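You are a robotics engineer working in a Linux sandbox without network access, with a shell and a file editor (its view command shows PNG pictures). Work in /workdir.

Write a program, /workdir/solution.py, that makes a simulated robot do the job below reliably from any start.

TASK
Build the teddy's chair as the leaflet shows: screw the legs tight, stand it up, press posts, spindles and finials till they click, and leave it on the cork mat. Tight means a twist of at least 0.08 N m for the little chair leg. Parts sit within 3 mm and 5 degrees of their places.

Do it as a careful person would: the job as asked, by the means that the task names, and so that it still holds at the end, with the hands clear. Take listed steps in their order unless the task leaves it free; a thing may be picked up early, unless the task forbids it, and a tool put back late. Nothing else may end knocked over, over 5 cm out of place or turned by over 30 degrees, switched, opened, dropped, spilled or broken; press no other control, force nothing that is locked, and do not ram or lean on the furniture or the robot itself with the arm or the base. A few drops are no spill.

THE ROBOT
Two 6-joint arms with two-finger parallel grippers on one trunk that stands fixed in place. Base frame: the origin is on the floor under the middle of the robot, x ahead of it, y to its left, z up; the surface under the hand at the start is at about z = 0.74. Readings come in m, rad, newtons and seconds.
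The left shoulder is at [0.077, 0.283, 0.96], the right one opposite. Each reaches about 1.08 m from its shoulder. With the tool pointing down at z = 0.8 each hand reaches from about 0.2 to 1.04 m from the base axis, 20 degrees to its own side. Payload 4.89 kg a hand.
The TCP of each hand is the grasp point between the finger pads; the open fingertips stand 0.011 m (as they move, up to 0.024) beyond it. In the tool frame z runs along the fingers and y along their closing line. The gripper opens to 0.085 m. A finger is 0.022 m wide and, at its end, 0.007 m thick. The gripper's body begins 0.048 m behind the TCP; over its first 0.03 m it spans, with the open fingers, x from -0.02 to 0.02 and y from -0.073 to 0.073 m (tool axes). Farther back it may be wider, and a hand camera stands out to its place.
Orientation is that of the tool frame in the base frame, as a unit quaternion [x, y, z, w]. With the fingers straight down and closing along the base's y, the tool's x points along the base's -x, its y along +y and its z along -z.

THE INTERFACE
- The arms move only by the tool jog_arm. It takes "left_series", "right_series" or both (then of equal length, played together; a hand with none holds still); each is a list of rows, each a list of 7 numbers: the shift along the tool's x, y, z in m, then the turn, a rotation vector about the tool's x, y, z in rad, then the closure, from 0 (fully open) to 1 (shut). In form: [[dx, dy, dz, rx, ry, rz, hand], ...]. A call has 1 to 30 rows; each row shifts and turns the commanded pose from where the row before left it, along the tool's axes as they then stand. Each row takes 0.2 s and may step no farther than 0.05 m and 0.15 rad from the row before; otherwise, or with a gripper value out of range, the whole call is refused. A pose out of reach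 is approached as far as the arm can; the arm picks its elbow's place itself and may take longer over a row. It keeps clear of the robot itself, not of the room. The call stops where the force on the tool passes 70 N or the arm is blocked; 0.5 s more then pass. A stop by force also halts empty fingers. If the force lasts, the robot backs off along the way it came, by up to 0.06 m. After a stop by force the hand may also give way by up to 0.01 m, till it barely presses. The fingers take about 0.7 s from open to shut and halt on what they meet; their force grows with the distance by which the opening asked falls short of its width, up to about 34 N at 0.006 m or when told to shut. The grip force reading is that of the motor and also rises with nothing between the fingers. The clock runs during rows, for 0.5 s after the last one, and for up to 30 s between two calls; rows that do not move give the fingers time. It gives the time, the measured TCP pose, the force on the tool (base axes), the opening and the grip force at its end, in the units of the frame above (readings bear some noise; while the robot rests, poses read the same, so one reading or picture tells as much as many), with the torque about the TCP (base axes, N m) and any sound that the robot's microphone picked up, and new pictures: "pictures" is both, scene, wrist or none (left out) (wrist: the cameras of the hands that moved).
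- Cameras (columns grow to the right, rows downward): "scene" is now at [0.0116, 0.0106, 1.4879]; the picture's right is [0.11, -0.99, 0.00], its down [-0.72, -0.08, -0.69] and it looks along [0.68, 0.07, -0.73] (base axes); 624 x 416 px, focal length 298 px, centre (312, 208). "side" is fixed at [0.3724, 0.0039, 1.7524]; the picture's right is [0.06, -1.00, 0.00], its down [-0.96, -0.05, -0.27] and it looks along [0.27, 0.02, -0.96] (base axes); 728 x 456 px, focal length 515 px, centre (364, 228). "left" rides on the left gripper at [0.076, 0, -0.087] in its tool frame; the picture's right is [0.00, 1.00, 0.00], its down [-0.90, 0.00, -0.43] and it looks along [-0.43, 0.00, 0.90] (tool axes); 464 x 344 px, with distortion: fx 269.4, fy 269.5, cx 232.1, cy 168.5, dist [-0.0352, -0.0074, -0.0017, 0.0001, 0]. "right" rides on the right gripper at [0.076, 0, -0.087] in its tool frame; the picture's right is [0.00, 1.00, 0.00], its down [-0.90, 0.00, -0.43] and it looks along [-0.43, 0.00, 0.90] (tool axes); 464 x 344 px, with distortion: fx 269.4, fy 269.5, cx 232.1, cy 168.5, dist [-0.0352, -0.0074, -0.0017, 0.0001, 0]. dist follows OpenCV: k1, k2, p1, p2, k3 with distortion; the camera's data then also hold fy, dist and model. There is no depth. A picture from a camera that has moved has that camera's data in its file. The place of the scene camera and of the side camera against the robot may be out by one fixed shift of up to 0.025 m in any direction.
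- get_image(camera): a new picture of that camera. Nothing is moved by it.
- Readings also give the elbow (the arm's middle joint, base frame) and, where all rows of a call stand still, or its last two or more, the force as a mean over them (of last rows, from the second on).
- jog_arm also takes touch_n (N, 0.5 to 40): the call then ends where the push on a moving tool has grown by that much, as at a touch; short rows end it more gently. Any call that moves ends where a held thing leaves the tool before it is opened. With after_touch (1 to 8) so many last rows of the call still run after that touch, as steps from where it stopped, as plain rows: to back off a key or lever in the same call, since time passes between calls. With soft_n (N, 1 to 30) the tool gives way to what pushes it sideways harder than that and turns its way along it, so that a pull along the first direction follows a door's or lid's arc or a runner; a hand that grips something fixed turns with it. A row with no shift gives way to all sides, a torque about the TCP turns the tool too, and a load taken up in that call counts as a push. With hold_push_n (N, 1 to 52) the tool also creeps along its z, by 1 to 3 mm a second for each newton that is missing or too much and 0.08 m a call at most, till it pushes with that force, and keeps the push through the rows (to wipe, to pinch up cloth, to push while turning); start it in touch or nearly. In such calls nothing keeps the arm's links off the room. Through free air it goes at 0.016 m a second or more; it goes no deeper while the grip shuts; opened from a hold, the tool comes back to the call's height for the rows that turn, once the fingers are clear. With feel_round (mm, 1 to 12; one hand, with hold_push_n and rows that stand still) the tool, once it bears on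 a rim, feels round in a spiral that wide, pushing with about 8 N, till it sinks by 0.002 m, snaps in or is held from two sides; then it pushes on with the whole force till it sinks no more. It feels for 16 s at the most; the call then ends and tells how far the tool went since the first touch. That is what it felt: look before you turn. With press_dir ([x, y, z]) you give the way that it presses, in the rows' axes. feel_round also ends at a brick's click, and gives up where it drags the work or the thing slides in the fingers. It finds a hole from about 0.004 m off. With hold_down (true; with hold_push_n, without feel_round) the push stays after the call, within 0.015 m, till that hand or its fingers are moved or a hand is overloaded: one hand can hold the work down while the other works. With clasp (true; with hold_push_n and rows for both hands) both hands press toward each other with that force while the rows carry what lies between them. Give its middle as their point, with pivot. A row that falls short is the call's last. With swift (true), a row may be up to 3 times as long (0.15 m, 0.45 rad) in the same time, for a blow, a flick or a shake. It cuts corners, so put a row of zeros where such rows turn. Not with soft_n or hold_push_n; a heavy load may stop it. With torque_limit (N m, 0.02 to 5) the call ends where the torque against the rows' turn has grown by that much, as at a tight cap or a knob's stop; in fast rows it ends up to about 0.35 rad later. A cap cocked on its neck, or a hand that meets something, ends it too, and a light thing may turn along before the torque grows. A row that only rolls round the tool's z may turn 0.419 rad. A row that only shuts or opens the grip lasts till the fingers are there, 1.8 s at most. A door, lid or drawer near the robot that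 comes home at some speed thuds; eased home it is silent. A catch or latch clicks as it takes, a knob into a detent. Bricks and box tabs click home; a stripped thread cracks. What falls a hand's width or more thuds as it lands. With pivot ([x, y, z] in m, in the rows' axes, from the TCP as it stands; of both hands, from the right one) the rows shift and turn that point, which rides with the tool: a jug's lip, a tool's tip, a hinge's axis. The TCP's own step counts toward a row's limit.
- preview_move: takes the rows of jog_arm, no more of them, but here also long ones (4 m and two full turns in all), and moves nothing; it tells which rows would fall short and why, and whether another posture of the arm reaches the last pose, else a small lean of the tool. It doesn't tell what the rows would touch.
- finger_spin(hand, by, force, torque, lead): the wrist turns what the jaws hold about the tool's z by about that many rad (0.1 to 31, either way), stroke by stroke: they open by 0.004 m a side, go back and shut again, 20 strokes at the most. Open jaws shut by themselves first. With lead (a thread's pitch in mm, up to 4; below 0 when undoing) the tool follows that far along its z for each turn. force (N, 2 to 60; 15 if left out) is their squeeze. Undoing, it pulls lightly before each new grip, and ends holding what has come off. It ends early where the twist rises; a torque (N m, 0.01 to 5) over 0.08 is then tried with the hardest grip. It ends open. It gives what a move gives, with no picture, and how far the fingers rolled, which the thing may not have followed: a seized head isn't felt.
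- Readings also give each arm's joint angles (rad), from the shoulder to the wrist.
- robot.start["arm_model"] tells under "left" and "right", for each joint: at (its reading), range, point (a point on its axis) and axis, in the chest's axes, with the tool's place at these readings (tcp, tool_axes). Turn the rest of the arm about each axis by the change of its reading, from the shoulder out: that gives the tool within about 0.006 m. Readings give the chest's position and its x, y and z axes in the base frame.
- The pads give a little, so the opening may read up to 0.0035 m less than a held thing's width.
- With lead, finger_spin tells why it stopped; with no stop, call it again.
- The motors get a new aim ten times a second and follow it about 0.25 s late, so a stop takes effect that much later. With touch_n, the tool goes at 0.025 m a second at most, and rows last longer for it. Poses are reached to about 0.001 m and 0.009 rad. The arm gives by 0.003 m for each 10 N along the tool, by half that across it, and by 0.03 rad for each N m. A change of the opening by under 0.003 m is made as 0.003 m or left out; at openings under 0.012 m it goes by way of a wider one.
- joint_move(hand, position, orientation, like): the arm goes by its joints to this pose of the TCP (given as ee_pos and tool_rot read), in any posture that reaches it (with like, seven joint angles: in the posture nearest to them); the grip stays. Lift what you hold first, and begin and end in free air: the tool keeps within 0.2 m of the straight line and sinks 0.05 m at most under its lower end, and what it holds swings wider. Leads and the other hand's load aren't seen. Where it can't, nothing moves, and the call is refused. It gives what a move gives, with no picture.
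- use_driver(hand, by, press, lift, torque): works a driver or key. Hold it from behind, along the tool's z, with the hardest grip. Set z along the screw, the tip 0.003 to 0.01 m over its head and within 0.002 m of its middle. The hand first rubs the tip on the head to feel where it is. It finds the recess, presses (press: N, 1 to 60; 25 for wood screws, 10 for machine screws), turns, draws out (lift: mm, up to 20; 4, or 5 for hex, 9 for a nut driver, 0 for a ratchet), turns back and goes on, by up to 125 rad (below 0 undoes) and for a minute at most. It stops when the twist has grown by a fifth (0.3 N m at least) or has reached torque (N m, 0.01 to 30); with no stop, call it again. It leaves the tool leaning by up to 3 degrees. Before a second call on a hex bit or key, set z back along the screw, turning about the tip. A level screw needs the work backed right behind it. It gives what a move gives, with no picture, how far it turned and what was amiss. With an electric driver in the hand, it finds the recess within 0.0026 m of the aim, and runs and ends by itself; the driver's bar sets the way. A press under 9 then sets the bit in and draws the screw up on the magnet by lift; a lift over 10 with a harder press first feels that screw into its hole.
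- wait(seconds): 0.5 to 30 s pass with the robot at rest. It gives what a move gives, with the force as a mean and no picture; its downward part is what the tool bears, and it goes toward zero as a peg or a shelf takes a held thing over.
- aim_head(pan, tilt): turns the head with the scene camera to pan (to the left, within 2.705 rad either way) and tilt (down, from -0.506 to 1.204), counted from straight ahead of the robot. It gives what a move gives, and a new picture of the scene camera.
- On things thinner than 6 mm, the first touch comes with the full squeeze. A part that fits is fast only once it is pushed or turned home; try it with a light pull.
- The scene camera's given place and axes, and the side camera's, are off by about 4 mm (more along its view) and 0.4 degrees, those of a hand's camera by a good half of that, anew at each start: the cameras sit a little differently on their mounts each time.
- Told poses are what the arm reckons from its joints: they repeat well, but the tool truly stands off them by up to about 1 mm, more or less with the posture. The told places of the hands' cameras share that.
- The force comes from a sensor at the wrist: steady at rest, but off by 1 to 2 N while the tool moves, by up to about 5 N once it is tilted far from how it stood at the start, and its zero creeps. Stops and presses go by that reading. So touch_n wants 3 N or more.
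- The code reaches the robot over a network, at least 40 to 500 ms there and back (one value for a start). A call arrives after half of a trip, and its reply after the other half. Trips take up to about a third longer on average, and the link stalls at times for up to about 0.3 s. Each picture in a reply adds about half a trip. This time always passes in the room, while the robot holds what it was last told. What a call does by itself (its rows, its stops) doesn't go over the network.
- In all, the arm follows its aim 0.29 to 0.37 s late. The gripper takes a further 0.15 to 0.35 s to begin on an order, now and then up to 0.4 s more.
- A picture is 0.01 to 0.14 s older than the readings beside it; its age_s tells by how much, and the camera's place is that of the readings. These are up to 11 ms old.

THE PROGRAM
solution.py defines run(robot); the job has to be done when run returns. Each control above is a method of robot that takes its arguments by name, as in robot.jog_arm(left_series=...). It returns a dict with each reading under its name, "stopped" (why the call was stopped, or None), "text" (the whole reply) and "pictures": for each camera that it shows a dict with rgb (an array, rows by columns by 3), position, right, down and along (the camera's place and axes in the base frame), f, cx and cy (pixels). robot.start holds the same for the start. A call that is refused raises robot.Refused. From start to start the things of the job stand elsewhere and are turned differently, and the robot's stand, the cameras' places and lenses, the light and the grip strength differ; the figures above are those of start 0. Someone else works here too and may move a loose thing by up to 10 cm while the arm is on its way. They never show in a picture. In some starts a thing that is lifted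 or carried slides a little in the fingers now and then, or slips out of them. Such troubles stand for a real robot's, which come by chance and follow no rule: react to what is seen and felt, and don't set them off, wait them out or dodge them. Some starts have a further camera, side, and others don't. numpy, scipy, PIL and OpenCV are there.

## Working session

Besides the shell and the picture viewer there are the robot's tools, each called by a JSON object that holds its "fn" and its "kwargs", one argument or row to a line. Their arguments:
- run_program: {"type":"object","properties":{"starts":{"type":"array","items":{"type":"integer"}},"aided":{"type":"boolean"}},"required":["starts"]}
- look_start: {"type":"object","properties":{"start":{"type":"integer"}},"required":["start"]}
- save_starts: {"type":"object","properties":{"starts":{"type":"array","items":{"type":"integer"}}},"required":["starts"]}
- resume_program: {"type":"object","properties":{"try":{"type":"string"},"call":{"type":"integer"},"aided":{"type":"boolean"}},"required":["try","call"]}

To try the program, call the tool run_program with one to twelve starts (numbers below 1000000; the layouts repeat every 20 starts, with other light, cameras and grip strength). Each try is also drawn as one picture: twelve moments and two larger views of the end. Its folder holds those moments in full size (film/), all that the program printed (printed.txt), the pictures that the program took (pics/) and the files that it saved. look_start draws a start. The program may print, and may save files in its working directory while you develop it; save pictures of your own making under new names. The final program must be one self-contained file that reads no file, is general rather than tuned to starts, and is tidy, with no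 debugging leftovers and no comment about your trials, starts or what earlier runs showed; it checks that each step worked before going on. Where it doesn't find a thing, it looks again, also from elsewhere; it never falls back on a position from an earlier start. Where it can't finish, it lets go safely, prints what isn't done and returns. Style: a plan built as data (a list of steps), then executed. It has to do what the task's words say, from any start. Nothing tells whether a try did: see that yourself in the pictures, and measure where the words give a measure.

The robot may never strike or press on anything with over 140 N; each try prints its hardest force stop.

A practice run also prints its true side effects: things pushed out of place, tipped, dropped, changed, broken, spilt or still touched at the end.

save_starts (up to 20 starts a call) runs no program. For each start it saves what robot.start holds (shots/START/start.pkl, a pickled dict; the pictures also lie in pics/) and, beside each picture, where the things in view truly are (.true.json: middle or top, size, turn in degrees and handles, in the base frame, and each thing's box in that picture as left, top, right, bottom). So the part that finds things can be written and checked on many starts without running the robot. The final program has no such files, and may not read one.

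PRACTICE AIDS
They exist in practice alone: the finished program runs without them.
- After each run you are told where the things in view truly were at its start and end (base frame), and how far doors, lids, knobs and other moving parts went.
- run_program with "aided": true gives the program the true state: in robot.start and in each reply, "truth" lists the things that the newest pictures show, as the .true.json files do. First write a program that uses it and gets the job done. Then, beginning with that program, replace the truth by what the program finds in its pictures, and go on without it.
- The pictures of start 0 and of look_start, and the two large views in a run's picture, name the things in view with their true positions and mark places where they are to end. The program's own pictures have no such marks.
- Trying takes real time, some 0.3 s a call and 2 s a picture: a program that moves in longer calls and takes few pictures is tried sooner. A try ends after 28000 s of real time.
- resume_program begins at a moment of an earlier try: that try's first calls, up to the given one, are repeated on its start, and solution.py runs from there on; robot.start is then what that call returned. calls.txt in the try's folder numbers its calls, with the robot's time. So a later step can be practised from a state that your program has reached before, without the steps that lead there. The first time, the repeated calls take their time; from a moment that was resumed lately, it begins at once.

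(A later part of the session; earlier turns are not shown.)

```bash
cd /workdir && cat dev/p3_parts.py; sed -n 540,700p runs/028_start51/calls.txt | cut -c1-200
```

```text
# ---------------------------------------------------------------- the kit

TABLE = 0.74
MAT_TOP = TABLE + 4 * MM
TRAY_TOP = TABLE + 20 * MM
MAT_SIZE = mm(206, 246)
TRAY_SIZE = mm(250, 190)


def rectangle(size, radius):
    return np.array([[x * size[0] / 2, y * size[1] / 2, radius] for x, y in ((1, 1), (-1, 1), (-1, -1), (1, -1))])


MAT = Board(rectangle(MAT_SIZE, MM), TABLE - MAT_TOP, 0.0, spacing=6 * MM)
TABLE_TOP = Board(rectangle(mm(4000, 4000), MM), TABLE - 0.1, TABLE, spacing=1.0)
FINGER = Board(rectangle(mm(22, 8), MM), -20 * MM, FINGER_REACH)
HAND_SHAPE = Lathe(mm((-300, 100), (0, 100)), spacing=50 * MM)
LEAFLET = Board(rectangle(mm(297, 420), MM), -2 * MM, 0.0, key=-WARM, spacing=8 * MM)
LEAFLET_STAND = Board(rectangle(mm(297, 420), MM), -60 * MM, 0.0, spacing=30 * MM)
LEAFLET_SLANT = Frame(UP * 2 * MM, turn("y", -61.5)) @ Frame(mm(148.5, 0, 0))
LEAFLET_MODEL = Model([(LEAFLET, LEAFLET_SLANT)])
TRAY = Board(rectangle(TRAY_SIZE, 8 * MM), TABLE - TRAY_TOP, 0.0, key=-WARM, spacing=5 * MM)

# The seat's frame lies on whichever face is up, with x toward the chair's back.
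SEAT_THICKNESS = 18 * MM
SEAT_CORNERS = mm([80, 85, 22], [-80, 85, 36], [-80, -85, 36], [80, -85, 22])
LEG_HOLES = mm([-42, 48, 3], [42, -48, 3], [-42, -48, 3], [42, 48, 3])
BACK_HOLES = mm([58, -66, 5.5], [58, 66, 5.5])
FRONT_HOLES = mm([-35, -66, 5.5], [-35, 66, 5.5])
SPINDLE_HOLES = mm([58, -32, 3.5], [58, 0, 3.5], [58, 32, 3.5])
OTHER_FACE = Frame(-UP * SEAT_THICKNESS, turn("x", 180))
SEAT_UNDERSIDE = Board(SEAT_CORNERS, -SEAT_THICKNESS, 0.0, LEG_HOLES, spacing=6 * MM)
SEAT_FACE = Board(SEAT_CORNERS, -SEAT_THICKNESS, 0.0, [*BACK_HOLES, *FRONT_HOLES, *SPINDLE_HOLES], spacing=6 * MM)

POST_FOOT = [(-12, 3.2), (-8.5, 5), (0, 5), (0, 8.5), (4, 8.5), (10, 7), (24, 8.8), (45, 6.1), (53, 8.5), (60, 8.5)]
POST_HEAD = [(110, 6), (125, 6), (125, 4), (136.5, 4), (140, 2.5)]
ARMREST_HEIGHT, RAIL_HEIGHT, RAIL_THICKNESS = mm(60, 125, 26)
BIG_HOLE = mm(51.5, 0, 0)

LEG_SHAPE = Lathe(mm((-9, 3), (0, 3), (0, 10), (4, 9.8), (11, 8.2), (15, 10), (17.5, 10.2), (22, 8.7), (32, 9.6),
                     (45, 11.2), (55, 10.4), (66, 8.7), (76, 7.9), (79.5, 10.3), (83, 8.3), (88, 9.4), (125, 6.6)))
LEG_COLLAR_SHAPE = Lathe(np.c_[LEG_SHAPE.heights, LEG_SHAPE.radii][:8], 0.8 * MM)
BACK_POST_SHAPE = Lathe(mm(*POST_FOOT, (60, 6), *POST_HEAD))
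POST_HEAD_SHAPE = Lathe(mm(*POST_HEAD), spacing=0.5 * MM)
ARM_POST_SHAPE = Lathe(mm(*POST_FOOT, (60, 4), (66.5, 4), (70, 2.5)), spacing=2 * MM)
SPINDLE_SHAPE = Lathe(mm((-12, 1.6), (-9, 3), (0, 3), (0, 5), (38, 6.2), (102, 4.8), (125, 4.5), (125, 3), (130.5, 3),
                         (133.5, 1.5)))
FINIAL_SHAPE = Lathe(mm((0, 8), (4, 8), (6, 6), (11, 8.9), (15, 9.3), (19.5, 8), (23, 4.6), (24.5, 1.5)), MM)
ARMREST_SHAPE = Board(mm([64.5, 11.2, 10], [-64.5, 13.7, 12], [-64.5, -13.7, 12], [64.5, -11.2, 10]), 0.0, 10 * MM,
                      holes=mm([-41.5, 0, 4.5]), bores=mm([51.5, 0, 6.5]), spacing=3 * MM)
RAIL_PEGS = [(Lathe(mm((0, 3), (6.5, 3), (8, 2)), 1.5 * MM), Frame(mm(x, 0, 26))) for x in (-66, 66)]
RAIL_SHAPE = Board(rectangle(mm(168, 18), 6 * MM), 0.0, RAIL_THICKNESS, pegs=RAIL_PEGS, spacing=3 * MM)


class Kind:
    """A sort of part; the measures are given in mm.

    Hold is the TCP's height over its foot in the usual grip, which has the camera on its +x side.
    Width is what the jaws read there, and lead the height over its place at which it first meets
    the chair. Spots are places along its length to take it by when it lies. Slack is the room
    that is left under it in case it slides in the fingers.
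    """

    def __init__(self, name, shape, hold, width, lead, spots):
        self.name, self.shape, self.spots = name, shape, mm(*spots)
        self.hold, self.width, self.lead = mm(hold, width, lead)
        self.grip = Frame(UP * self.hold, pointing_down(180))
        self.round = isinstance(shape, Lathe)
        self.lengthwise = np.eye(3)[np.argmax(shape.half)]
        self.middle, self.length = shape.centre @ self.lengthwise, 2 * shape.half.max()
        self.stands = shape.bottom == 0
        self.slack = (22 if self.stands else 45) * MM
        self.girth = np.median(np.interp(self.line()[:, 2], shape.heights, shape.radii) if self.round else shape.half)

    def spun(self, axis, degrees):
        """The part turned about its middle, in its own frame."""
        axes = turn(axis, degrees)
        return Frame(self.shape.centre - axes @ self.shape.centre, axes)

    def likenesses(self):
        """Turns that leave the part the same."""
        if self.round:
            return [self.spun("z", yaw) for yaw in (0, 180, 90, -90)]
        return [Frame(), self.spun("z" if self.shape.pegs else "x", 180)]

    def likest(self, frame, wanted):
        """Of the frames that put the part as this one does, the one that is turned most like wanted."""
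        if self.round:
            (a, b, _), (c, d, _), _ = frame.axes.T @ wanted.axes
            return frame.turned("z", np.degrees(np.arctan2(c - b, a + d)))
        return min((frame @ likeness for likeness in self.likenesses()), key=wanted.angle_to)

    def is_usual(self, grip):
        """Whether the part can be fitted when the tool has this frame in the part's."""
        usual = self.grip.inverse()
        miss = self.grip @ self.likest(grip.inverse(), usual)
        play = (5 + (25 if self.stands else 35) * self.lengthwise) * MM
        return miss.angle_to(Frame()) < 10 and np.all(np.abs(miss.origin) < play)

    @cached_property
    def attitudes(self):
        """Turns that leave the part looking much the same."""
        if not self.round:
            return [self.spun("x", roll) @ self.spun("y", flip) for roll in range(0, 180, 15) for flip in (0, 180)]
        if self.length > 4 * self.girth:
            return [Frame(), self.spun("y", 180)]
        return [Frame(), *(self.spun("yz", (tilt, heading)) for tilt in (55, 90, 125) for heading in range(0, 360, 24))]

    def along(self, centre, lengthwise):
        """A frame that puts its middle at this point and its length this way."""
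        side = unit(np.cross(UP, lengthwise) + 1e-9 * np.cross((1, 0, 0), lengthwise))
        up = np.cross(lengthwise, side)
        axes = np.c_[-up, side, lengthwise] if self.round else np.c_[lengthwise, side, up]
        return Frame(centre - axes @ self.shape.centre, axes)

    def line(self, count=12):
        """Points from end to end along its middle."""
        return self.shape.centre + np.linspace(-1, 1, count)[:, None] * self.lengthwise * self.shape.half

    def extent(self, frame):
        """How low and how high it reaches when it is at this frame."""
        reach = np.abs(frame.axes[2]) * self.shape.half
        reach = np.hypot(*reach[:2]) + reach[2] if self.round else reach.sum()
        return frame(self.shape.centre)[2] + np.array([-reach, reach])

    def nearest_side(self, direction):
        """The way out of its long side or its top that is nearest to this one, in its own frame."""
        if self.round and direction[2] < 0.9:
            return unit(direction * [1, 1, 0])
        k = 1 + np.argmax(np.abs(direction[1:]))
        return np.eye(3)[k] * np.sign(direction[k])


LEG = Kind("leg", LEG_SHAPE, 85, 20.4, 9, (10, 25, 42, 65, 85, 110))
BACK_POST = Kind("back post", BACK_POST_SHAPE, 97, 11.6, 12, (2, 14, 24, 52, 75, 97, 118))
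ARM_POST = Kind("short post", ARM_POST_SHAPE, 42, 16.5, 12, (0, 24, 55))
ARMREST = Kind("armrest", ARMREST_SHAPE, 22, 25.5, 80, (-50, -25, 0, 25, 50))
SPINDLE = Kind("spindle", SPINDLE_SHAPE, 92, 10.6, 12, (10, 25, 42, 70, 95, 115))
RAIL = Kind("top rail", RAIL_SHAPE, 28, 17.7, 15, (-46, -20, 0, 20, 46))
FINIAL = Kind("finial", FINIAL_SHAPE, 26, 18.2, 8, (-6, 15))


class Part:
    """A part with its slot in the frame of its tray and its home in the frame of the seat.

    Stray is where it was last known to be, if not in its slot, and turned how far it is screwed in.
    """

    def __init__(self, kind, tray, slot, home):
        self.kind, self.tray, self.hand = kind, tray, tray
        self.slot, self.home = (Frame.level(mm(*pose[:3]), pose[3]) for pose in (slot, home))
        self.stray, self.turned = None, 0.0
        self.lost = self.fitted = False


def kit():
    """All parts in the leaflet's order; slots and homes are x, y, z in mm and a yaw."""
    return [
        Part(LEG, "left", (20, -10, 0, 180), (-42, 48, 0, 180)),
        Part(LEG, "left", (20, 55, 0, 180), (42, -48, 0, 180)),
        Part(LEG, "left", (85, -10, 0, 180), (-42, -48, 0, 180)),
        Part(LEG, "left", (85, 55, 0, 180), (42, 48, 0, 180)),
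        Part(BACK_POST, "right", (90, 60, 0, 180), (58, -66, 0, 0)),
        Part(BACK_POST, "right", (90, -60, 0, 180), (58, 66, 0, 0)),
        Part(ARM_POST, "right", (-25, 60, 0, 180), (-35, -66, 0, -90)),
        Part(ARM_POST, "right", (-25, -60, 0, 180), (-35, 66, 0, 90)),
        Part(ARMREST, "left", (-45, 20, 8, 90), (6.5, 66, 60, 0)),
        Part(ARMREST, "left", (45, -68, 8, 0), (6.5, -66, 60, 0)),
        Part(SPINDLE, "right", (33, 60, 0, 180), (58, -32, 0, 90)),
        Part(SPINDLE, "right", (33, -60, 0, 180), (58, 0, 0, 90)),
        Part(SPINDLE, "right", (60, 0, 0, 180), (58, 32, 0, 90)),
        Part(RAIL, "right", (-90, 0, 0, 90), (58, 0, 125, 90)),
        Part(FINIAL, "left", (-98, -45, 0, 180), (58, 66, 151, 0)),
        Part(FINIAL, "left", (-98, 45, 0, 180), (58, -66, 151, 0)),
    ]
540 1283.8 s jog_arm
541 1285.6 s jog_arm
542 1291.6 s jog_arm
543 1292.7 s jog_arm
544 1294.2 s jog_arm
545 1298.0 s jog_arm
546 1301.3 s jog_arm
547 1303.3 s jog_arm
548 1304.6 s jog_arm
549 1305.6 s jog_arm
550 1306.6 s jog_arm
551 1308.0 s jog_arm
552 1309.7 s jog_arm
553 1316.5 s jog_arm
554 1317.5 s jog_arm
555 1318.5 s jog_arm
556 1320.2 s jog_arm
557 1322.6 s jog_arm
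558 1324.4 s jog_arm
559 1326.3 s jog_arm
560 1333.2 s jog_arm
561 1335.7 s jog_arm
562 1336.7 s jog_arm
563 1338.2 s jog_arm
564 1340.2 s jog_arm
565 1343.7 s jog_arm
566 1346.1 s jog_arm
567 1347.6 s jog_arm
568 1351.0 s jog_arm
569 1352.7 s wait
570 1354.4 s wait
571 1355.8 s jog_arm
572 1357.5 s jog_arm
573 1358.5 s jog_arm
574 1360.0 s jog_arm
575 1362.0 s jog_arm
576 1366.2 s jog_arm
577 1368.2 s jog_arm
578 1369.4 s jog_arm
579 1370.4 s jog_arm
580 1371.9 s jog_arm
581 1373.1 s jog_arm
582 1376.7 s jog_arm
583 1381.0 s jog_arm
584 1382.0 s jog_arm
585 1385.3 s jog_arm
586 1386.4 s jog_arm
587 1389.4 s jog_arm
588 1392.7 s jog_arm
589 1393.8 s jog_arm
590 1397.7 s jog_arm
591 1400.8 s jog_arm
592 1402.8 s jog_arm
593 1405.9 s jog_arm
594 1406.9 s jog_arm
595 1409.6 s jog_arm
596 1410.7 s jog_arm
597 1414.6 s jog_arm
598 1415.6 s jog_arm
599 1418.3 s jog_arm
600 1419.3 s jog_arm
601 1421.2 s jog_arm
602 1422.3 s jog_arm
603 1424.8 s jog_arm
604 1427.9 s jog_arm
605 1429.8 s jog_arm
606 1433.0 s jog_arm
607 1434.0 s jog_arm
608 1436.7 s jog_arm
609 1437.7 s jog_arm
610 1441.4 s jog_arm
611 1442.4 s jog_arm
612 1445.8 s jog_arm
613 1447.8 s jog_arm
614 1449.7 s jog_arm
615 1450.7 s jog_arm
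616 1476.8 s jog_arm
617 1477.8 s jog_arm
618 1480.7 s jog_arm
619 1481.8 s jog_arm
620 1487.7 s jog_arm
621 1488.7 s jog_arm
622 1492.6 s jog_arm
623 1493.9 s jog_arm
624 1495.3 s jog_arm
625 1499.8 s jog_arm
626 1500.8 s jog_arm
627 1504.8 s jog_arm
628 1509.0 s jog_arm
629 1510.4 s jog_arm
630 1514.9 s jog_arm
631 1515.9 s jog_arm
632 1522.8 s jog_arm
633 1527.4 s jog_arm
634 1528.5 s jog_arm
635 1533.2 s jog_arm
636 1537.8 s jog_arm
637 1539.3 s jog_arm
638 1543.1 s jog_arm
639 1544.1 s jog_arm
640 1551.0 s jog_arm
641 1553.0 s jog_arm
642 1554.1 s jog_arm
643 1558.0 s wait
644 1559.6 s jog_arm
645 1561.3 s wait
646 1562.9 s jog_arm
647 1567.1 s jog_arm
648 1571.2 s jog_arm
649 1572.2 s jog_arm
650 1575.2 s jog_arm
651 1576.2 s jog_arm
652 1581.2 s jog_arm
653 1582.6 s jog_arm
654 1583.7 s jog_arm
655 1584.7 s jog_arm
656 1588.5 s jog_arm
657 1591.7 s jog_arm
658 1593.6 s jog_arm
659 1596.7 s jog_arm
660 1597.9 s jog_arm
661 1600.6 s jog_arm
662 1601.6 s jog_arm
663 1605.1 s jog_arm
664 1606.2 s jog_arm
665 1608.1 s jog_arm
666 1609.2 s jog_arm
667 1611.3 s jog_arm
668 1612.3 s jog_arm
669 1614.8 s jog_arm
670 1618.1 s jog_arm
671 1620.0 s jog_arm
672 1623.2 s jog_arm
673 1624.2 s jog_arm
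674 1626.9 s jog_arm
675 1627.9 s jog_arm
676 1631.0 s jog_arm
677 1632.1 s jog_arm
678 1634.0 s jog_arm
679 1635.0 s jog_arm
680 1637.4 s jog_arm
681 1638.4 s jog_arm
682 1663.2 s jog_arm
683 1664.2 s jog_arm
684 1671.1 s jog_arm
685 1673.1 s jog_arm
686 1674.2 s jog_arm
687 1680.4 s jog_arm
688 1684.5 s jog_arm
689 1685.5 s jog_arm
690 1690.4 s jog_arm
691 1691.4 s jog_arm
692 1693.5 s wait
693 1695.2 s jog_arm
694 1696.8 s wait
695 1698.5 s jog_arm
696 1703.5 s jog_arm
697 1706.9 s jog_arm
698 1708.0 s jog_arm
699 1711.9 s jog_arm
700 1715.2 s jog_arm
```

```bash
cd /workdir && cat dev/p2_arm.py; ls runs/028_start51 | head; ls runs/028_start51/pics | sed -n '/^59/,/^73/p' | grep png | tr '\n' ' '
```

```text
# ---------------------------------------------------------------- arms

FULL_OPENING = 85 * MM
FINGER_REACH = 24 * MM
ARM_LENGTH = 0.817
WRIST_ASIDE, WRIST_BEHIND, WRIST_ABOVE = 0.127, 0.1, 0.242
ROLL_RANGE = 168
GIVE = 0.3 * MM
SINKING_PACE = 22 * MM

# Twist is the last joint's turn from its middle in degrees, spare how much farther the arm could
# stretch, and joints are the middles of the wrist's housings.
Posture = namedtuple("Posture", "twist spare joints")


# Cuts across the fingers: the way back from their tips, half the thickness, half the width when
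# shut and when open, and the radius of the balls that are set there.
HAND_CUTS = mm((0, 11, 7, 49, 1), (9, 9, 8, 50, 4), (18, 9, 10, 52, 4), (28, 9, 10, 52, 4), (38, 16, 13, 55, 4),
               (46, 16, 27, 69, 4), (56, 16, 35, 70, 4), (68, 16, 46, 70, 4), (82, 16, 58, 70, 4), (94, 16, 60, 70, 4),
               (106, 16, 44, 68, 4))


@lru_cache
def hand_balls(opening):
    """Middles and radii of balls that cover the hand at this opening, in the tool's frame."""
    balls = [mm(0, 0, -z, 41) for z in (105, 130, 155, 185)] + [mm(45, 0, -105, 20), mm(76, 0, -95, 27)]
    for back, thick, shut, spread, radius in HAND_CUTS:
        wide = shut + (spread - shut) * opening / FULL_OPENING
        sides = [np.linspace(-half, half, int(half / (5.5 * MM)) + 2) for half in (thick, wide)]
        balls += [[x, y, FINGER_REACH - back, radius] for x, y in itertools.product(*sides)]
    return np.array(balls)[:, :3], np.array(balls)[:, 3]


def hand_fits(solids, tool, opening):
    points, radii = hand_balls(opening)
    return all(clearance([solid], tool(points), radii) >= 0 for solid in solids)


def gap_between(tool, opening, other_tool, other_opening):
    """The room between two hands."""
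    (points, radii), (others, other_radii) = hand_balls(opening), hand_balls(other_opening)
    return np.min(cdist(tool(points), other_tool(others)) - radii[:, None] - other_radii)


class Body:
    """The robot, with the newest readings and the clicks heard so far."""

    def __init__(self, robot):
        self.robot = robot
        self.readings = robot.start
        self.clicks = 0

    def do(self, control, **arguments):
        try:
            reply = getattr(self.robot, control)(**arguments)
        except self.robot.Refused as refusal:
            raise Trouble(f"{control} was refused: {refusal}") from refusal
        if "time_s" in reply:
            self.readings = reply
        self.clicks += len(re.findall(r"heard:.*(?:snap|click)", reply["text"]))
        return reply


class Arm:
    """One arm. While it carries a part or has the chair, held is that thing's frame in the tool's.

    Misses counts what has gone wrong since it took its load, and dead ends are poses it was kept from.
    """

    def __init__(self, body, side):
        self.body, self.side = body, side
        self.sign = 1 if side == "left" else -1
        self.closure = float(np.clip(1 - self.opening / FULL_OPENING, 0, 1))
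        self.mount = Frame(CAMERA_PLACE, CAMERA_AXES)
        self.base = np.array([0.06, self.sign * 0.42, 0.96])
        self.load, self.held, self.has_chair = None, None, False
        self.misses, self.dead_ends = 0, []

    def reading(self, name):
        return np.array(self.body.readings[f"{self.side}_{name}"], float)

    @property
    def tool(self):
        return Frame(self.reading("ee_pos"), Rotation.from_quat(self.reading("tool_rot")).as_matrix())

    @property
    def opening(self):
        return float(self.reading("gripper_width"))

    @property
    def roll(self):
        """How far the last joint stands from its middle, as a turn about the tool's z."""
        return -self.sign * self.reading("joint angles")[6]

    @property
    def is_flipped(self):
        """Whether the wrist is folded the other way, as it is for the level hand."""
        return self.reading("joint angles")[5] < 0

    def bearing(self, point):
        """The tool's yaw over this point with the last joint in its middle."""
        x, y, _ = np.moveaxis(point - self.base, -1, 0)
        offset = np.arcsin(WRIST_ASIDE / np.maximum(np.hypot(x, y), WRIST_ASIDE))
        return np.degrees(np.arctan2(y, x) + self.sign * offset)

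    def posture(self, frame):
        """How the arm stands, elbow up, with the tool at this frame. The origin may be many points."""
        wrist = frame.backed(WRIST_ABOVE).origin
        heading = np.radians(self.bearing(wrist))
        side = np.stack([-np.sin(heading), np.cos(heading), 0 * heading], axis=-1)
        spoke = unit(np.cross(frame.axes[:, 2], side))
        knuckle = wrist - WRIST_BEHIND * spoke
        forearm = knuckle + self.sign * WRIST_ASIDE * side
        x, y, _ = np.moveaxis(-spoke @ frame.axes, -1, 0)
        return Posture(np.degrees(np.arctan2(y, x)), ARM_LENGTH - np.linalg.norm(forearm - self.base, axis=-1),
                       (wrist, knuckle, forearm))

    def spare_reach(self, points):
        """How much farther the arm could stretch with the tool pointing down at these points."""
        return self.posture(Frame(points, pointing_down())).spare

    def reaches(self, frame, twist=ROLL_RANGE):
        """Whether the arm gets there, leaving out poses like those at which it was held up before."""
        posture = self.posture(frame)
        return (abs(posture.twist) < twist and posture.spare > 8 * MM
                and not any(end.at_height(frame.origin[2]).distance_to(frame) < 25 * MM and end.angle_to(frame) < 25
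                            for end in self.dead_ends))

    def crossing(self, point):
        """How far the point lies beyond the middle, on the other arm's side."""
        return max(0.0, -self.sign * point[1] - 50 * MM)

    def within_reach(self, frame, spare=8 * MM):
        """The frame, drawn toward the arm's base as far as needed."""
        inward = unit((self.base - frame.origin) * [1, 1, 0])
        while self.posture(frame).spare < spare:
            frame = frame.shifted(inward * 2 * MM)
        return frame

    def balls(self, frame, opening):
        """Middles and radii of balls that cover the hand and the forearm with the tool at this frame."""
        points, radii = hand_balls(opening)
        wrist, knuckle, forearm = self.posture(frame).joints
        way = forearm - self.base
        bend = np.sqrt(max(0, ARM_LENGTH ** 2 - way @ way)) / 2
        elbow = self.base + way / 2 + bend * unit(np.cross(way, np.cross(UP, way)))
        joints = np.r_[np.linspace(wrist, knuckle, 3), np.linspace(knuckle, forearm, 3), np.linspace(forearm, elbow, 9)]
        return np.r_[frame(points), joints], np.r_[radii, [60 * MM] * len(joints)]

    def room(self, solids, frame, opening, shifts=np.zeros((1, 3))):
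        """The least room that the solids leave the hand and the forearm at this frame, so shifted."""
        points, radii = self.balls(frame, opening)
        return clearance(solids, points + shifts[:, None], radii)

    def row(self, shift=(0, 0, 0), spin=(0, 0, 0)):
        return [*map(float, shift), *map(float, spin), self.closure]

    def rows(self, start, end, pace=0.045, swing=0.14):
        shift = end.origin - start.origin
        spin = Rotation.from_matrix(start.axes.T @ end.axes).as_rotvec()
        needs = 1, np.linalg.norm(shift) / pace, -shift[2] / SINKING_PACE, np.linalg.norm(spin) / swing
        count = int(np.ceil(max(needs)))
        step = Rotation.from_rotvec(spin / count).as_matrix()
        rows, axes = [], start.axes
        for _ in range(count):
            rows.append(self.row(shift @ axes / count, spin / count))
            axes = axes @ step
        return rows

    def rolling(self, angle, pace=0.41):
        count = int(np.ceil(abs(angle) / pace))
        return [self.row(spin=(0, 0, angle / count)) for _ in range(count)]

    def play(self, rows, **options):
        for first in range(0, len(rows), 30):
            reply = self.body.do("jog_arm", **{f"{self.side}_series": rows[first:first + 30]}, **options)
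            if reply["stopped"]:
                break
        check("left the tool" not in reply["text"], f"the {self.side} hand lost what it held")
        return reply

    def move(self, *targets, pace=0.045, swing=0.14):
        """Through free air by way of the targets; the last must be reached."""
        rows, start, free = [], self.tool, self.reading("force")
        for target in targets:
            rows += self.rows(start, target, pace, swing)
            start = target
        for _ in range(3):
            stop = self.play(rows)["stopped"]
            if stop:
                break
            if not self.is_at(start):
                self.play([self.row()] * 3)
            if self.is_at(start):
                return
            if np.linalg.norm(self.reading("force") - free) > 12:
                stop = "it bears on something"
                break
            rows = self.rows(self.tool, start, pace, swing)
        self.dead_ends.append(start)
        raise Trouble(f"the {self.side} arm does not get to {start.origin.round(3)}: {stop or 'out of reach'}")

    def rest(self):
        self.body.do("wait", seconds=1.0)

    def is_at(self, target):
        return self.tool.distance_to(target) < 4 * MM and self.tool.angle_to(target) < 1.5

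    def yaws(self, *frames):
        """The tool's yaws at these frames, counted the way that the last joint can turn."""
        return [self.bearing(frame.origin) + self.posture(frame).twist for frame in frames]

    def route(self, target, bow):
        """Frames 20 mm apart on a way to the target that is bowed away from the robot."""
        tool = self.tool
        turns = Slerp([0, 0.5, 1], Rotation.from_matrix(
            [tool.axes, pointing_down(np.mean(self.yaws(tool, target))), target.axes]))
        way = target.origin - tool.origin
        return [Frame(tool.origin + share * way + [bow * np.sin(np.pi * share), 0, 0], turns(share).as_matrix())
                for share in np.linspace(0, 1, 3 + int((np.hypot(*way[:2]) + abs(bow)) / (20 * MM)))]

    def travel(self, target, height):
        """Up to height, across and down to target, turning the wrist the way its joint allows."""
        tool = self.tool
        start, end = (f if f.origin[2] > height - MM else self.within_reach(f.at_height(height))
                      for f in (tool, target))
        yaws = self.yaws(start, end)
        middle = Frame((start.origin + end.origin) / 2, pointing_down(np.mean(yaws)))
        stops = [start, *([middle] if abs(yaws[1] - yaws[0]) > 130 else []), end]
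        self.move(*[b for a, b in zip([tool] + stops, stops)
                    if min(a.distance_to(b), b.distance_to(target)) > MM or b is middle], target)

    def settle(self, target, point=(0, 0, 0), tolerance=0.6 * MM, tries=5):
        """Creeps on until the given point of the tool stands over its target."""
        for _ in range(tries):
            tool = self.tool
            miss = target(point) - tool(point)
            lean = Rotation.from_matrix(tool.axes.T @ target.axes).as_rotvec()
            lean[np.degrees(np.abs(lean)) < 0.45] = 0
            trace("settle", miss / MM, np.degrees(lean))
            if np.hypot(*miss[:2]) < tolerance and abs(miss[2]) < MM and not lean.any():
                return
            axes = tool.axes @ Rotation.from_rotvec(0.7 * lean).as_matrix()
            self.play(self.rows(tool, Frame(tool(point) + 0.7 * miss - axes @ point, axes)))

    def slide(self, shift, pace, **options):
        """A straight shift of the commanded pose, in base axes."""
        tool = self.tool
        return self.play(self.rows(tool, tool.shifted(shift), pace), **options)

    def creep_to(self, target, touch=5, pace=4 * MM):
        """Slowly to the target; tells whether it touched something on the way."""
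        return bool(self.play(self.rows(self.tool, target, pace), touch_n=touch)["stopped"])

    def back_off(self, distance):
        self.slide(-distance * self.tool.axes[:, 2], 20 * MM)

    def lower_to(self, z, touch=4, pace=1.5 * MM):
        """Straight down to this height; tells whether it touched something on the way."""
        return bool(self.slide(UP * (z - self.tool.origin[2]), pace, touch_n=touch)["stopped"])

    def upward_force(self, shift=0.0):
        """The mean upward force on the tool at rest, after a small step along the tool."""
        self.play([self.row((0, 0, shift))] + [self.row()] * 3)
        return self.reading("mean force")[2]

    def push(self, force):
        self.play([self.row()] * 6, hold_push_n=force)

    def ease_off(self, free):
        """Rises until the upward force is back near what it was in free air."""
        for _ in range(4):
            load = self.reading("force")[2] - free
            if load < 3:
                break
            self.slide(UP * load * GIVE, 3 * MM)

    def aim_opening(self, opening):
        """Sets the opening that the next rows ask for."""
        self.closure = float(np.clip(1 - opening / FULL_OPENING, 0, 1))

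    def grip(self, opening):
        self.aim_opening(opening)
        self.play([self.row()])
        return self.opening

    def take_hold(self, part, frame, grip):
        """Notes how the part, which stood at frame, sits now that the fingers have centred it."""
        held = grip.inverse()
        held.origin[::2] = self.tool.local(frame.origin)[::2]
        self.load, self.held = part, part.kind.likest(held, part.kind.grip.inverse())
        part.hand, part.lost, self.misses = self.side, False, 0

    @property
    def is_empty(self):
        return self.opening < 3 * MM

    def holds_properly(self):
        return self.misses < 2 and self.load.kind.is_usual(self.held.inverse())

    def swing_to(self, target, like):
        """By the joints to target, in the posture nearest to the given angles."""
        reply = self.body.do("joint_move", hand=self.side, position=target.origin.tolist(), like=like,
                             orientation=Rotation.from_matrix(target.axes).as_quat().tolist())
        check(not reply["stopped"], f"the {self.side} arm met something: {reply['stopped']}")

    def look(self):
        reply = self.play([self.row()], pictures="wrist")
        return View(reply["pictures"][self.side], self.tool, self.mount, self.opening)
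calls.txt
film
film.png
pics
printed.txt
solution.py
592_right.png 599_right.png 612_right.png 619_right.png 630_right.png 641_left.png 643_left.png 647_right.png 650_left.png 652_left.png 654_left.png 656_left.png 658_left.png 660_left.png 663_right.png 665_right.png 667_right.png 669_right.png 671_right.png 673_right.png 676_right.png 678_right.png 680_right.png 685_right.png 690_right.png 693_right.png 698_right.png 701_right.png 709_right.png 711_right.png 715_right.png 718_left.png 720_left.png 722_left.png 724_left.png 726_left.png 728_left.png 
```

```bash
cd /workdir && cat dev/off.py dev/mont.py; ls runs | tail -22
```

```text
# offline helpers
import os,sys,glob,pickle,time
sys.path.insert(0,'/workdir/dev')
exec(''.join(open(f).read() for f in sorted(glob.glob('/workdir/dev/p[1-3]*.py'))))
from vis import sheet, load, load0
np.set_printoptions(precision=2, suppress=True, linewidth=220)
def log(*a): print(*a)
Frame.__repr__ = lambda self: f"{np.round(self.origin / MM, 1)} mm, yaw {self.yaw:.2f}, tilt {self.tilt:.2f}"
MOUNT0={'left':Frame(CAMERA_PLACE+mm(-0.08,-0.63,0.09),CAMERA_AXES@Rotation.from_rotvec(np.radians([.22,.11,.24])).as_matrix()),
        'right':Frame(CAMERA_PLACE+mm(.32,-.57,-1.5),CAMERA_AXES@Rotation.from_rotvec(np.radians([.14,.26,-.02])).as_matrix())}
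def V(run,n,mount0=False):
    d=pickle.load(open(glob.glob(f'/workdir/runs/{run}/v{int(n):04d}.pkl')[0],'rb'))
    v=View(d['picture'],Frame(*d['tool']),MOUNT0[d['side']] if mount0 else Frame(*d['mount']),d['opening']); v.side=d['side']; v.n=n
    return v
def V0(f):
    p=load0('/workdir/runs/'+f); return View(p)
def draw(view,items,sc=3,box=None,flip=None):
    im=cv2.resize(np.clip(view.rgb[...,::-1],0,255).astype(np.uint8),None,fx=sc,fy=sc,interpolation=cv2.INTER_CUBIC)
    allp=[]
    for model,frame,*col in items:
        for e in model.outline(frame,view.camera.origin):
            P=frame(e.points); px=(view.project(P)+0.5)*sc-0.5; allp.append(px)
            for q,s in zip(px,view.shows(P)):
                cv2.circle(im,(int(q[0]*16),int(q[1]*16)),14,(col[0] if col else (0,255,0)) if s else (0,0,255),-1,cv2.LINE_AA,4)
    if box=='auto':
        a=np.concatenate(allp); lo=np.maximum(a.min(0)-40,0).astype(int); hi=(a.max(0)+40).astype(int); im=im[lo[1]:hi[1],lo[0]:hi[0]]
    if flip or (flip is None and view.tool is not None): im=im[::-1,::-1]
    return np.ascontiguousarray(im)

def ortho(v,f,xr,yr,res=0.3,z=0):
    x,y=np.meshgrid(np.arange(*xr,res),np.arange(yr[1],yr[0],-res)); P=f(np.stack([x,y,0*x+z],-1)*MM)
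    im=np.clip(v.colours(P)[...,::-1],0,255).astype(np.uint8).copy(); ov=im.copy()
    for g in range(int(np.ceil(xr[0]/10))*10,xr[1],10): u=int((g-xr[0])/res); cv2.line(ov,(u,0),(u,im.shape[0]),(255,255,0)); cv2.putText(im,str(g),(u-8,10),0,.3,(255,255,255))
    for g in range(int(np.ceil(yr[0]/10))*10,yr[1],10): u=int((yr[1]-g)/res); cv2.line(ov,(0,u),(im.shape[1],u),(255,255,0)); cv2.putText(im,str(g),(0,u+3),0,.3,(255,255,255))
    return cv2.addWeighted(im,.85,ov,.15,0)

def M(shape,*blinds): return Model([(shape,Frame())],blinds)
def at(h): return Frame([h[0],h[1],0])
def D(run,n): return pickle.load(open(glob.glob(f'/workdir/runs/{run}/v{int(n):04d}.pkl')[0],'rb'))
def F(x): return Frame(x[1],x[2])
def printed(run): return open((glob.glob(f'/workdir/runs/{run}/log.txt')+glob.glob(f'/workdir/runs/{run}/printed.txt'))[0]).read().split('\n')
def J(run,n):
    """a Job with the state saved in a view, for offline planning"""
    g=globals(); exec(''.join(open(f).read() for f in sorted(glob.glob('/workdir/dev/p[4-9]*.py'))),g)
    d=D(run,n)
    class R: pass
    r=R(); r.start={'time_s':0}
    for s,sg in (('left',1),('right',-1)):
        r.start.update({s+'_gripper_width':0.085,s+'_ee_pos':[0.5,0.5*sg,1.08],s+'_tool_rot':[0,1,0,0]})
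    j=Job(r)
    def back(x):
        if isinstance(x,tuple) and x and x[0]=='F': return Frame(x[1],x[2])
        if isinstance(x,tuple) and x and x[0]=='A': return np.array(x[1])
        if isinstance(x,tuple) and x and x[0]=='P': return j.parts[x[1]]
        if isinstance(x,dict): return {k:back(v) for k,v in x.items()}
        if isinstance(x,list): return [back(v) for v in x]
        return x
    st=d['state']
    for o,dd in [(j,st['job']),(j.left,st['left']),(j.right,st['right']),*zip(j.parts,st['parts'])]:
        for k,v in dd.items(): setattr(o,k,back(v))
    if j.leaflet is None and os.path.exists('/workdir/tmp/leaflets.pkl'):
        x=pickle.load(open('/workdir/tmp/leaflets.pkl','rb')).get(run)
        if x: j.leaflet=Frame(*x)
    return j
def true_part(*a): pass
def trace(*a): pass
import sys,cv2,glob,numpy as np
# usage: mont.py out scale cols files...
out,sc,cols=sys.argv[1],float(sys.argv[2]),int(sys.argv[3])
ims=[]
for f in sys.argv[4:]:
    im=cv2.imread(f)
    if f.endswith(('left.png','right.png')): im=im[::-1,::-1]
    im=cv2.resize(im,None,fx=sc,fy=sc,interpolation=cv2.INTER_CUBIC)
    cv2.putText(im,f.split('/')[-1],(5,im.shape[0]-8),0,0.5,(0,255,255),1)
    ims.append(im)
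H=max(i.shape[0] for i in ims);W=max(i.shape[1] for i in ims)
rows=(len(ims)+cols-1)//cols
M=np.zeros((rows*H,cols*W,3),np.uint8)
for k,i in enumerate(ims): M[k//cols*H:k//cols*H+i.shape[0],k%cols*W:k%cols*W+i.shape[1]]=i
cv2.imwrite(out,M)
027_start39
028_start45
028_start46
028_start47
028_start48
028_start49
028_start50
028_start51
028_start52
028_start53
028_start54
028_start55
028_start56
029_start48
030_start48
031_start48
032_start48
033_start48
034_start48
035_start48
036_start48
037_start48
```

```bash
cd /workdir && P=runs/028_start51/pics; python3 dev/mont.py tmp/a.png 1.3 3 $P/592_right.png $P/599_right.png $P/612_right.png $P/619_right.png $P/630_right.png $P/641_left.png $P/643_left.png $P/647_right.png $P/650_left.png
```

```text
(no output)
```

View /workdir/tmp/a.png

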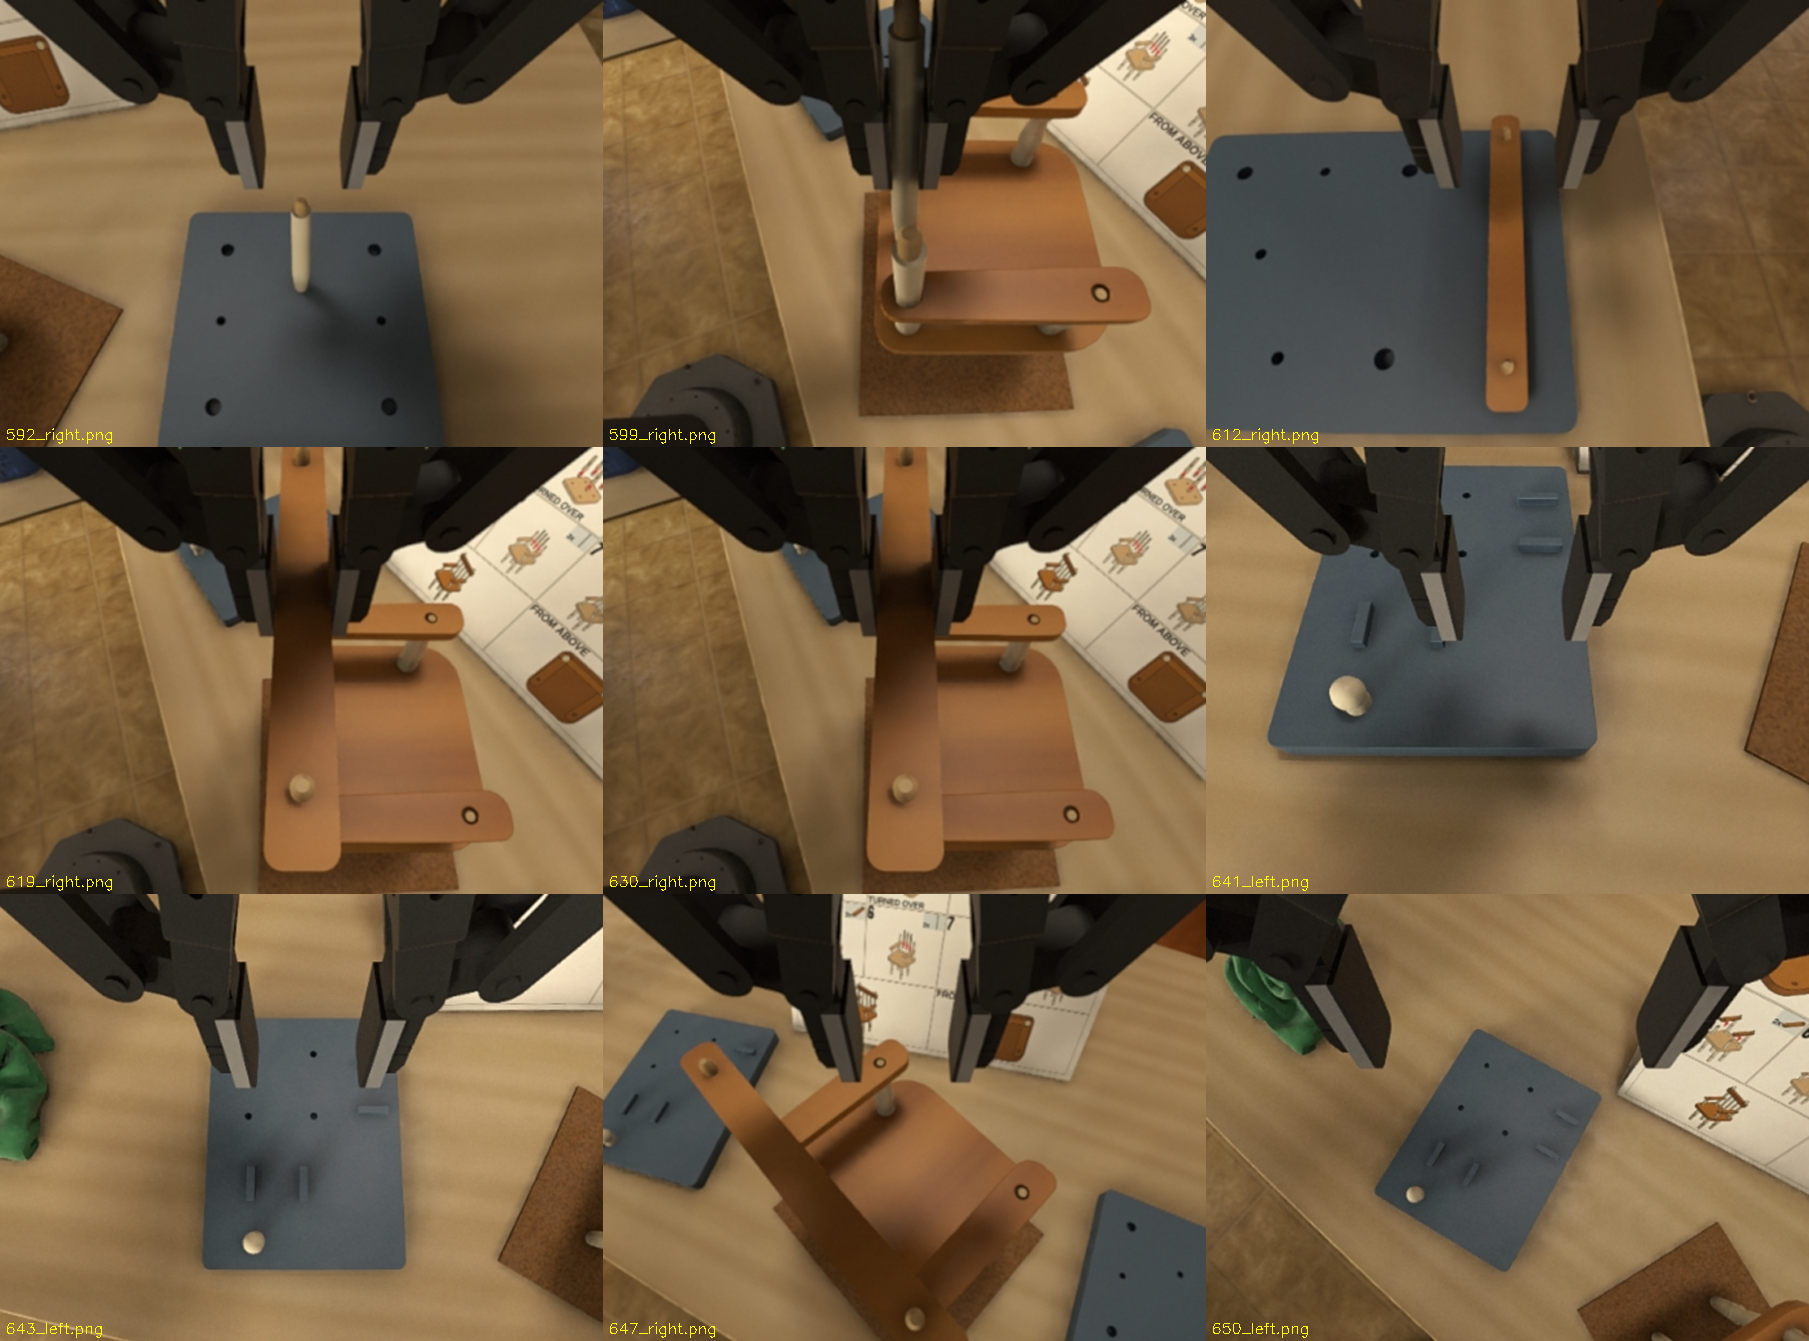

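```bash
cd /workdir && P=runs/028_start51/pics; ls $P | grep png | awk -F_ '$1>=360 && $1<=520' | tr '\n' ' '; echo; grep -n wait runs/028_start51/calls.txt | head -30
```

```text
367_left.png 371_left.png 400_left.png 412_right.png 415_left.png 417_left.png 419_left.png 421_left.png 423_left.png 426_left.png 429_right.png 431_right.png 433_right.png 435_right.png 437_right.png 439_right.png 443_left.png 446_left.png 460_right.png 463_left.png 465_left.png 467_left.png 469_left.png 471_left.png 473_left.png 476_right.png 478_right.png 480_right.png 482_right.png 484_right.png 487_right.png 490_left.png 493_left.png 502_left.png 505_left.png 513_right.png 515_right.png 
359:359 817.5 s wait
360:360 819.1 s wait
404:404 954.5 s wait
405:405 956.2 s wait
445:445 1069.5 s wait
447:447 1076.0 s wait
569:569 1352.7 s wait
570:570 1354.4 s wait
643:643 1558.0 s wait
645:645 1561.3 s wait
692:692 1693.5 s wait
694:694 1696.8 s wait
746:746 1845.9 s wait
747:747 1847.6 s wait
799:799 2010.5 s wait
801:801 2013.8 s wait
861:861 2194.1 s wait
865:865 2203.3 s wait
914:914 2340.6 s wait
916:916 2343.9 s wait
967:967 2495.1 s wait
969:969 2498.4 s wait
1018:1018 2650.0 s wait
1021:1021 2655.3 s wait
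1080:1080 2832.0 s wait
1082:1082 2835.3 s wait
1127:1127 2971.1 s wait
1129:1129 2974.4 s wait
```

```bash
cd /workdir && P=runs/028_start51/pics; python3 dev/mont.py tmp/b.png 1.0 4 $P/652_left.png $P/654_left.png $P/656_left.png $P/658_left.png $P/660_left.png $P/663_right.png $P/665_right.png $P/667_right.png $P/669_right.png $P/671_right.png $P/673_right.png $P/676_right.png $P/678_right.png $P/680_right.png $P/685_right.png $P/690_right.png $P/693_right.png $P/698_right.png $P/701_right.png $P/709_right.png
```

```text
(no output)
```

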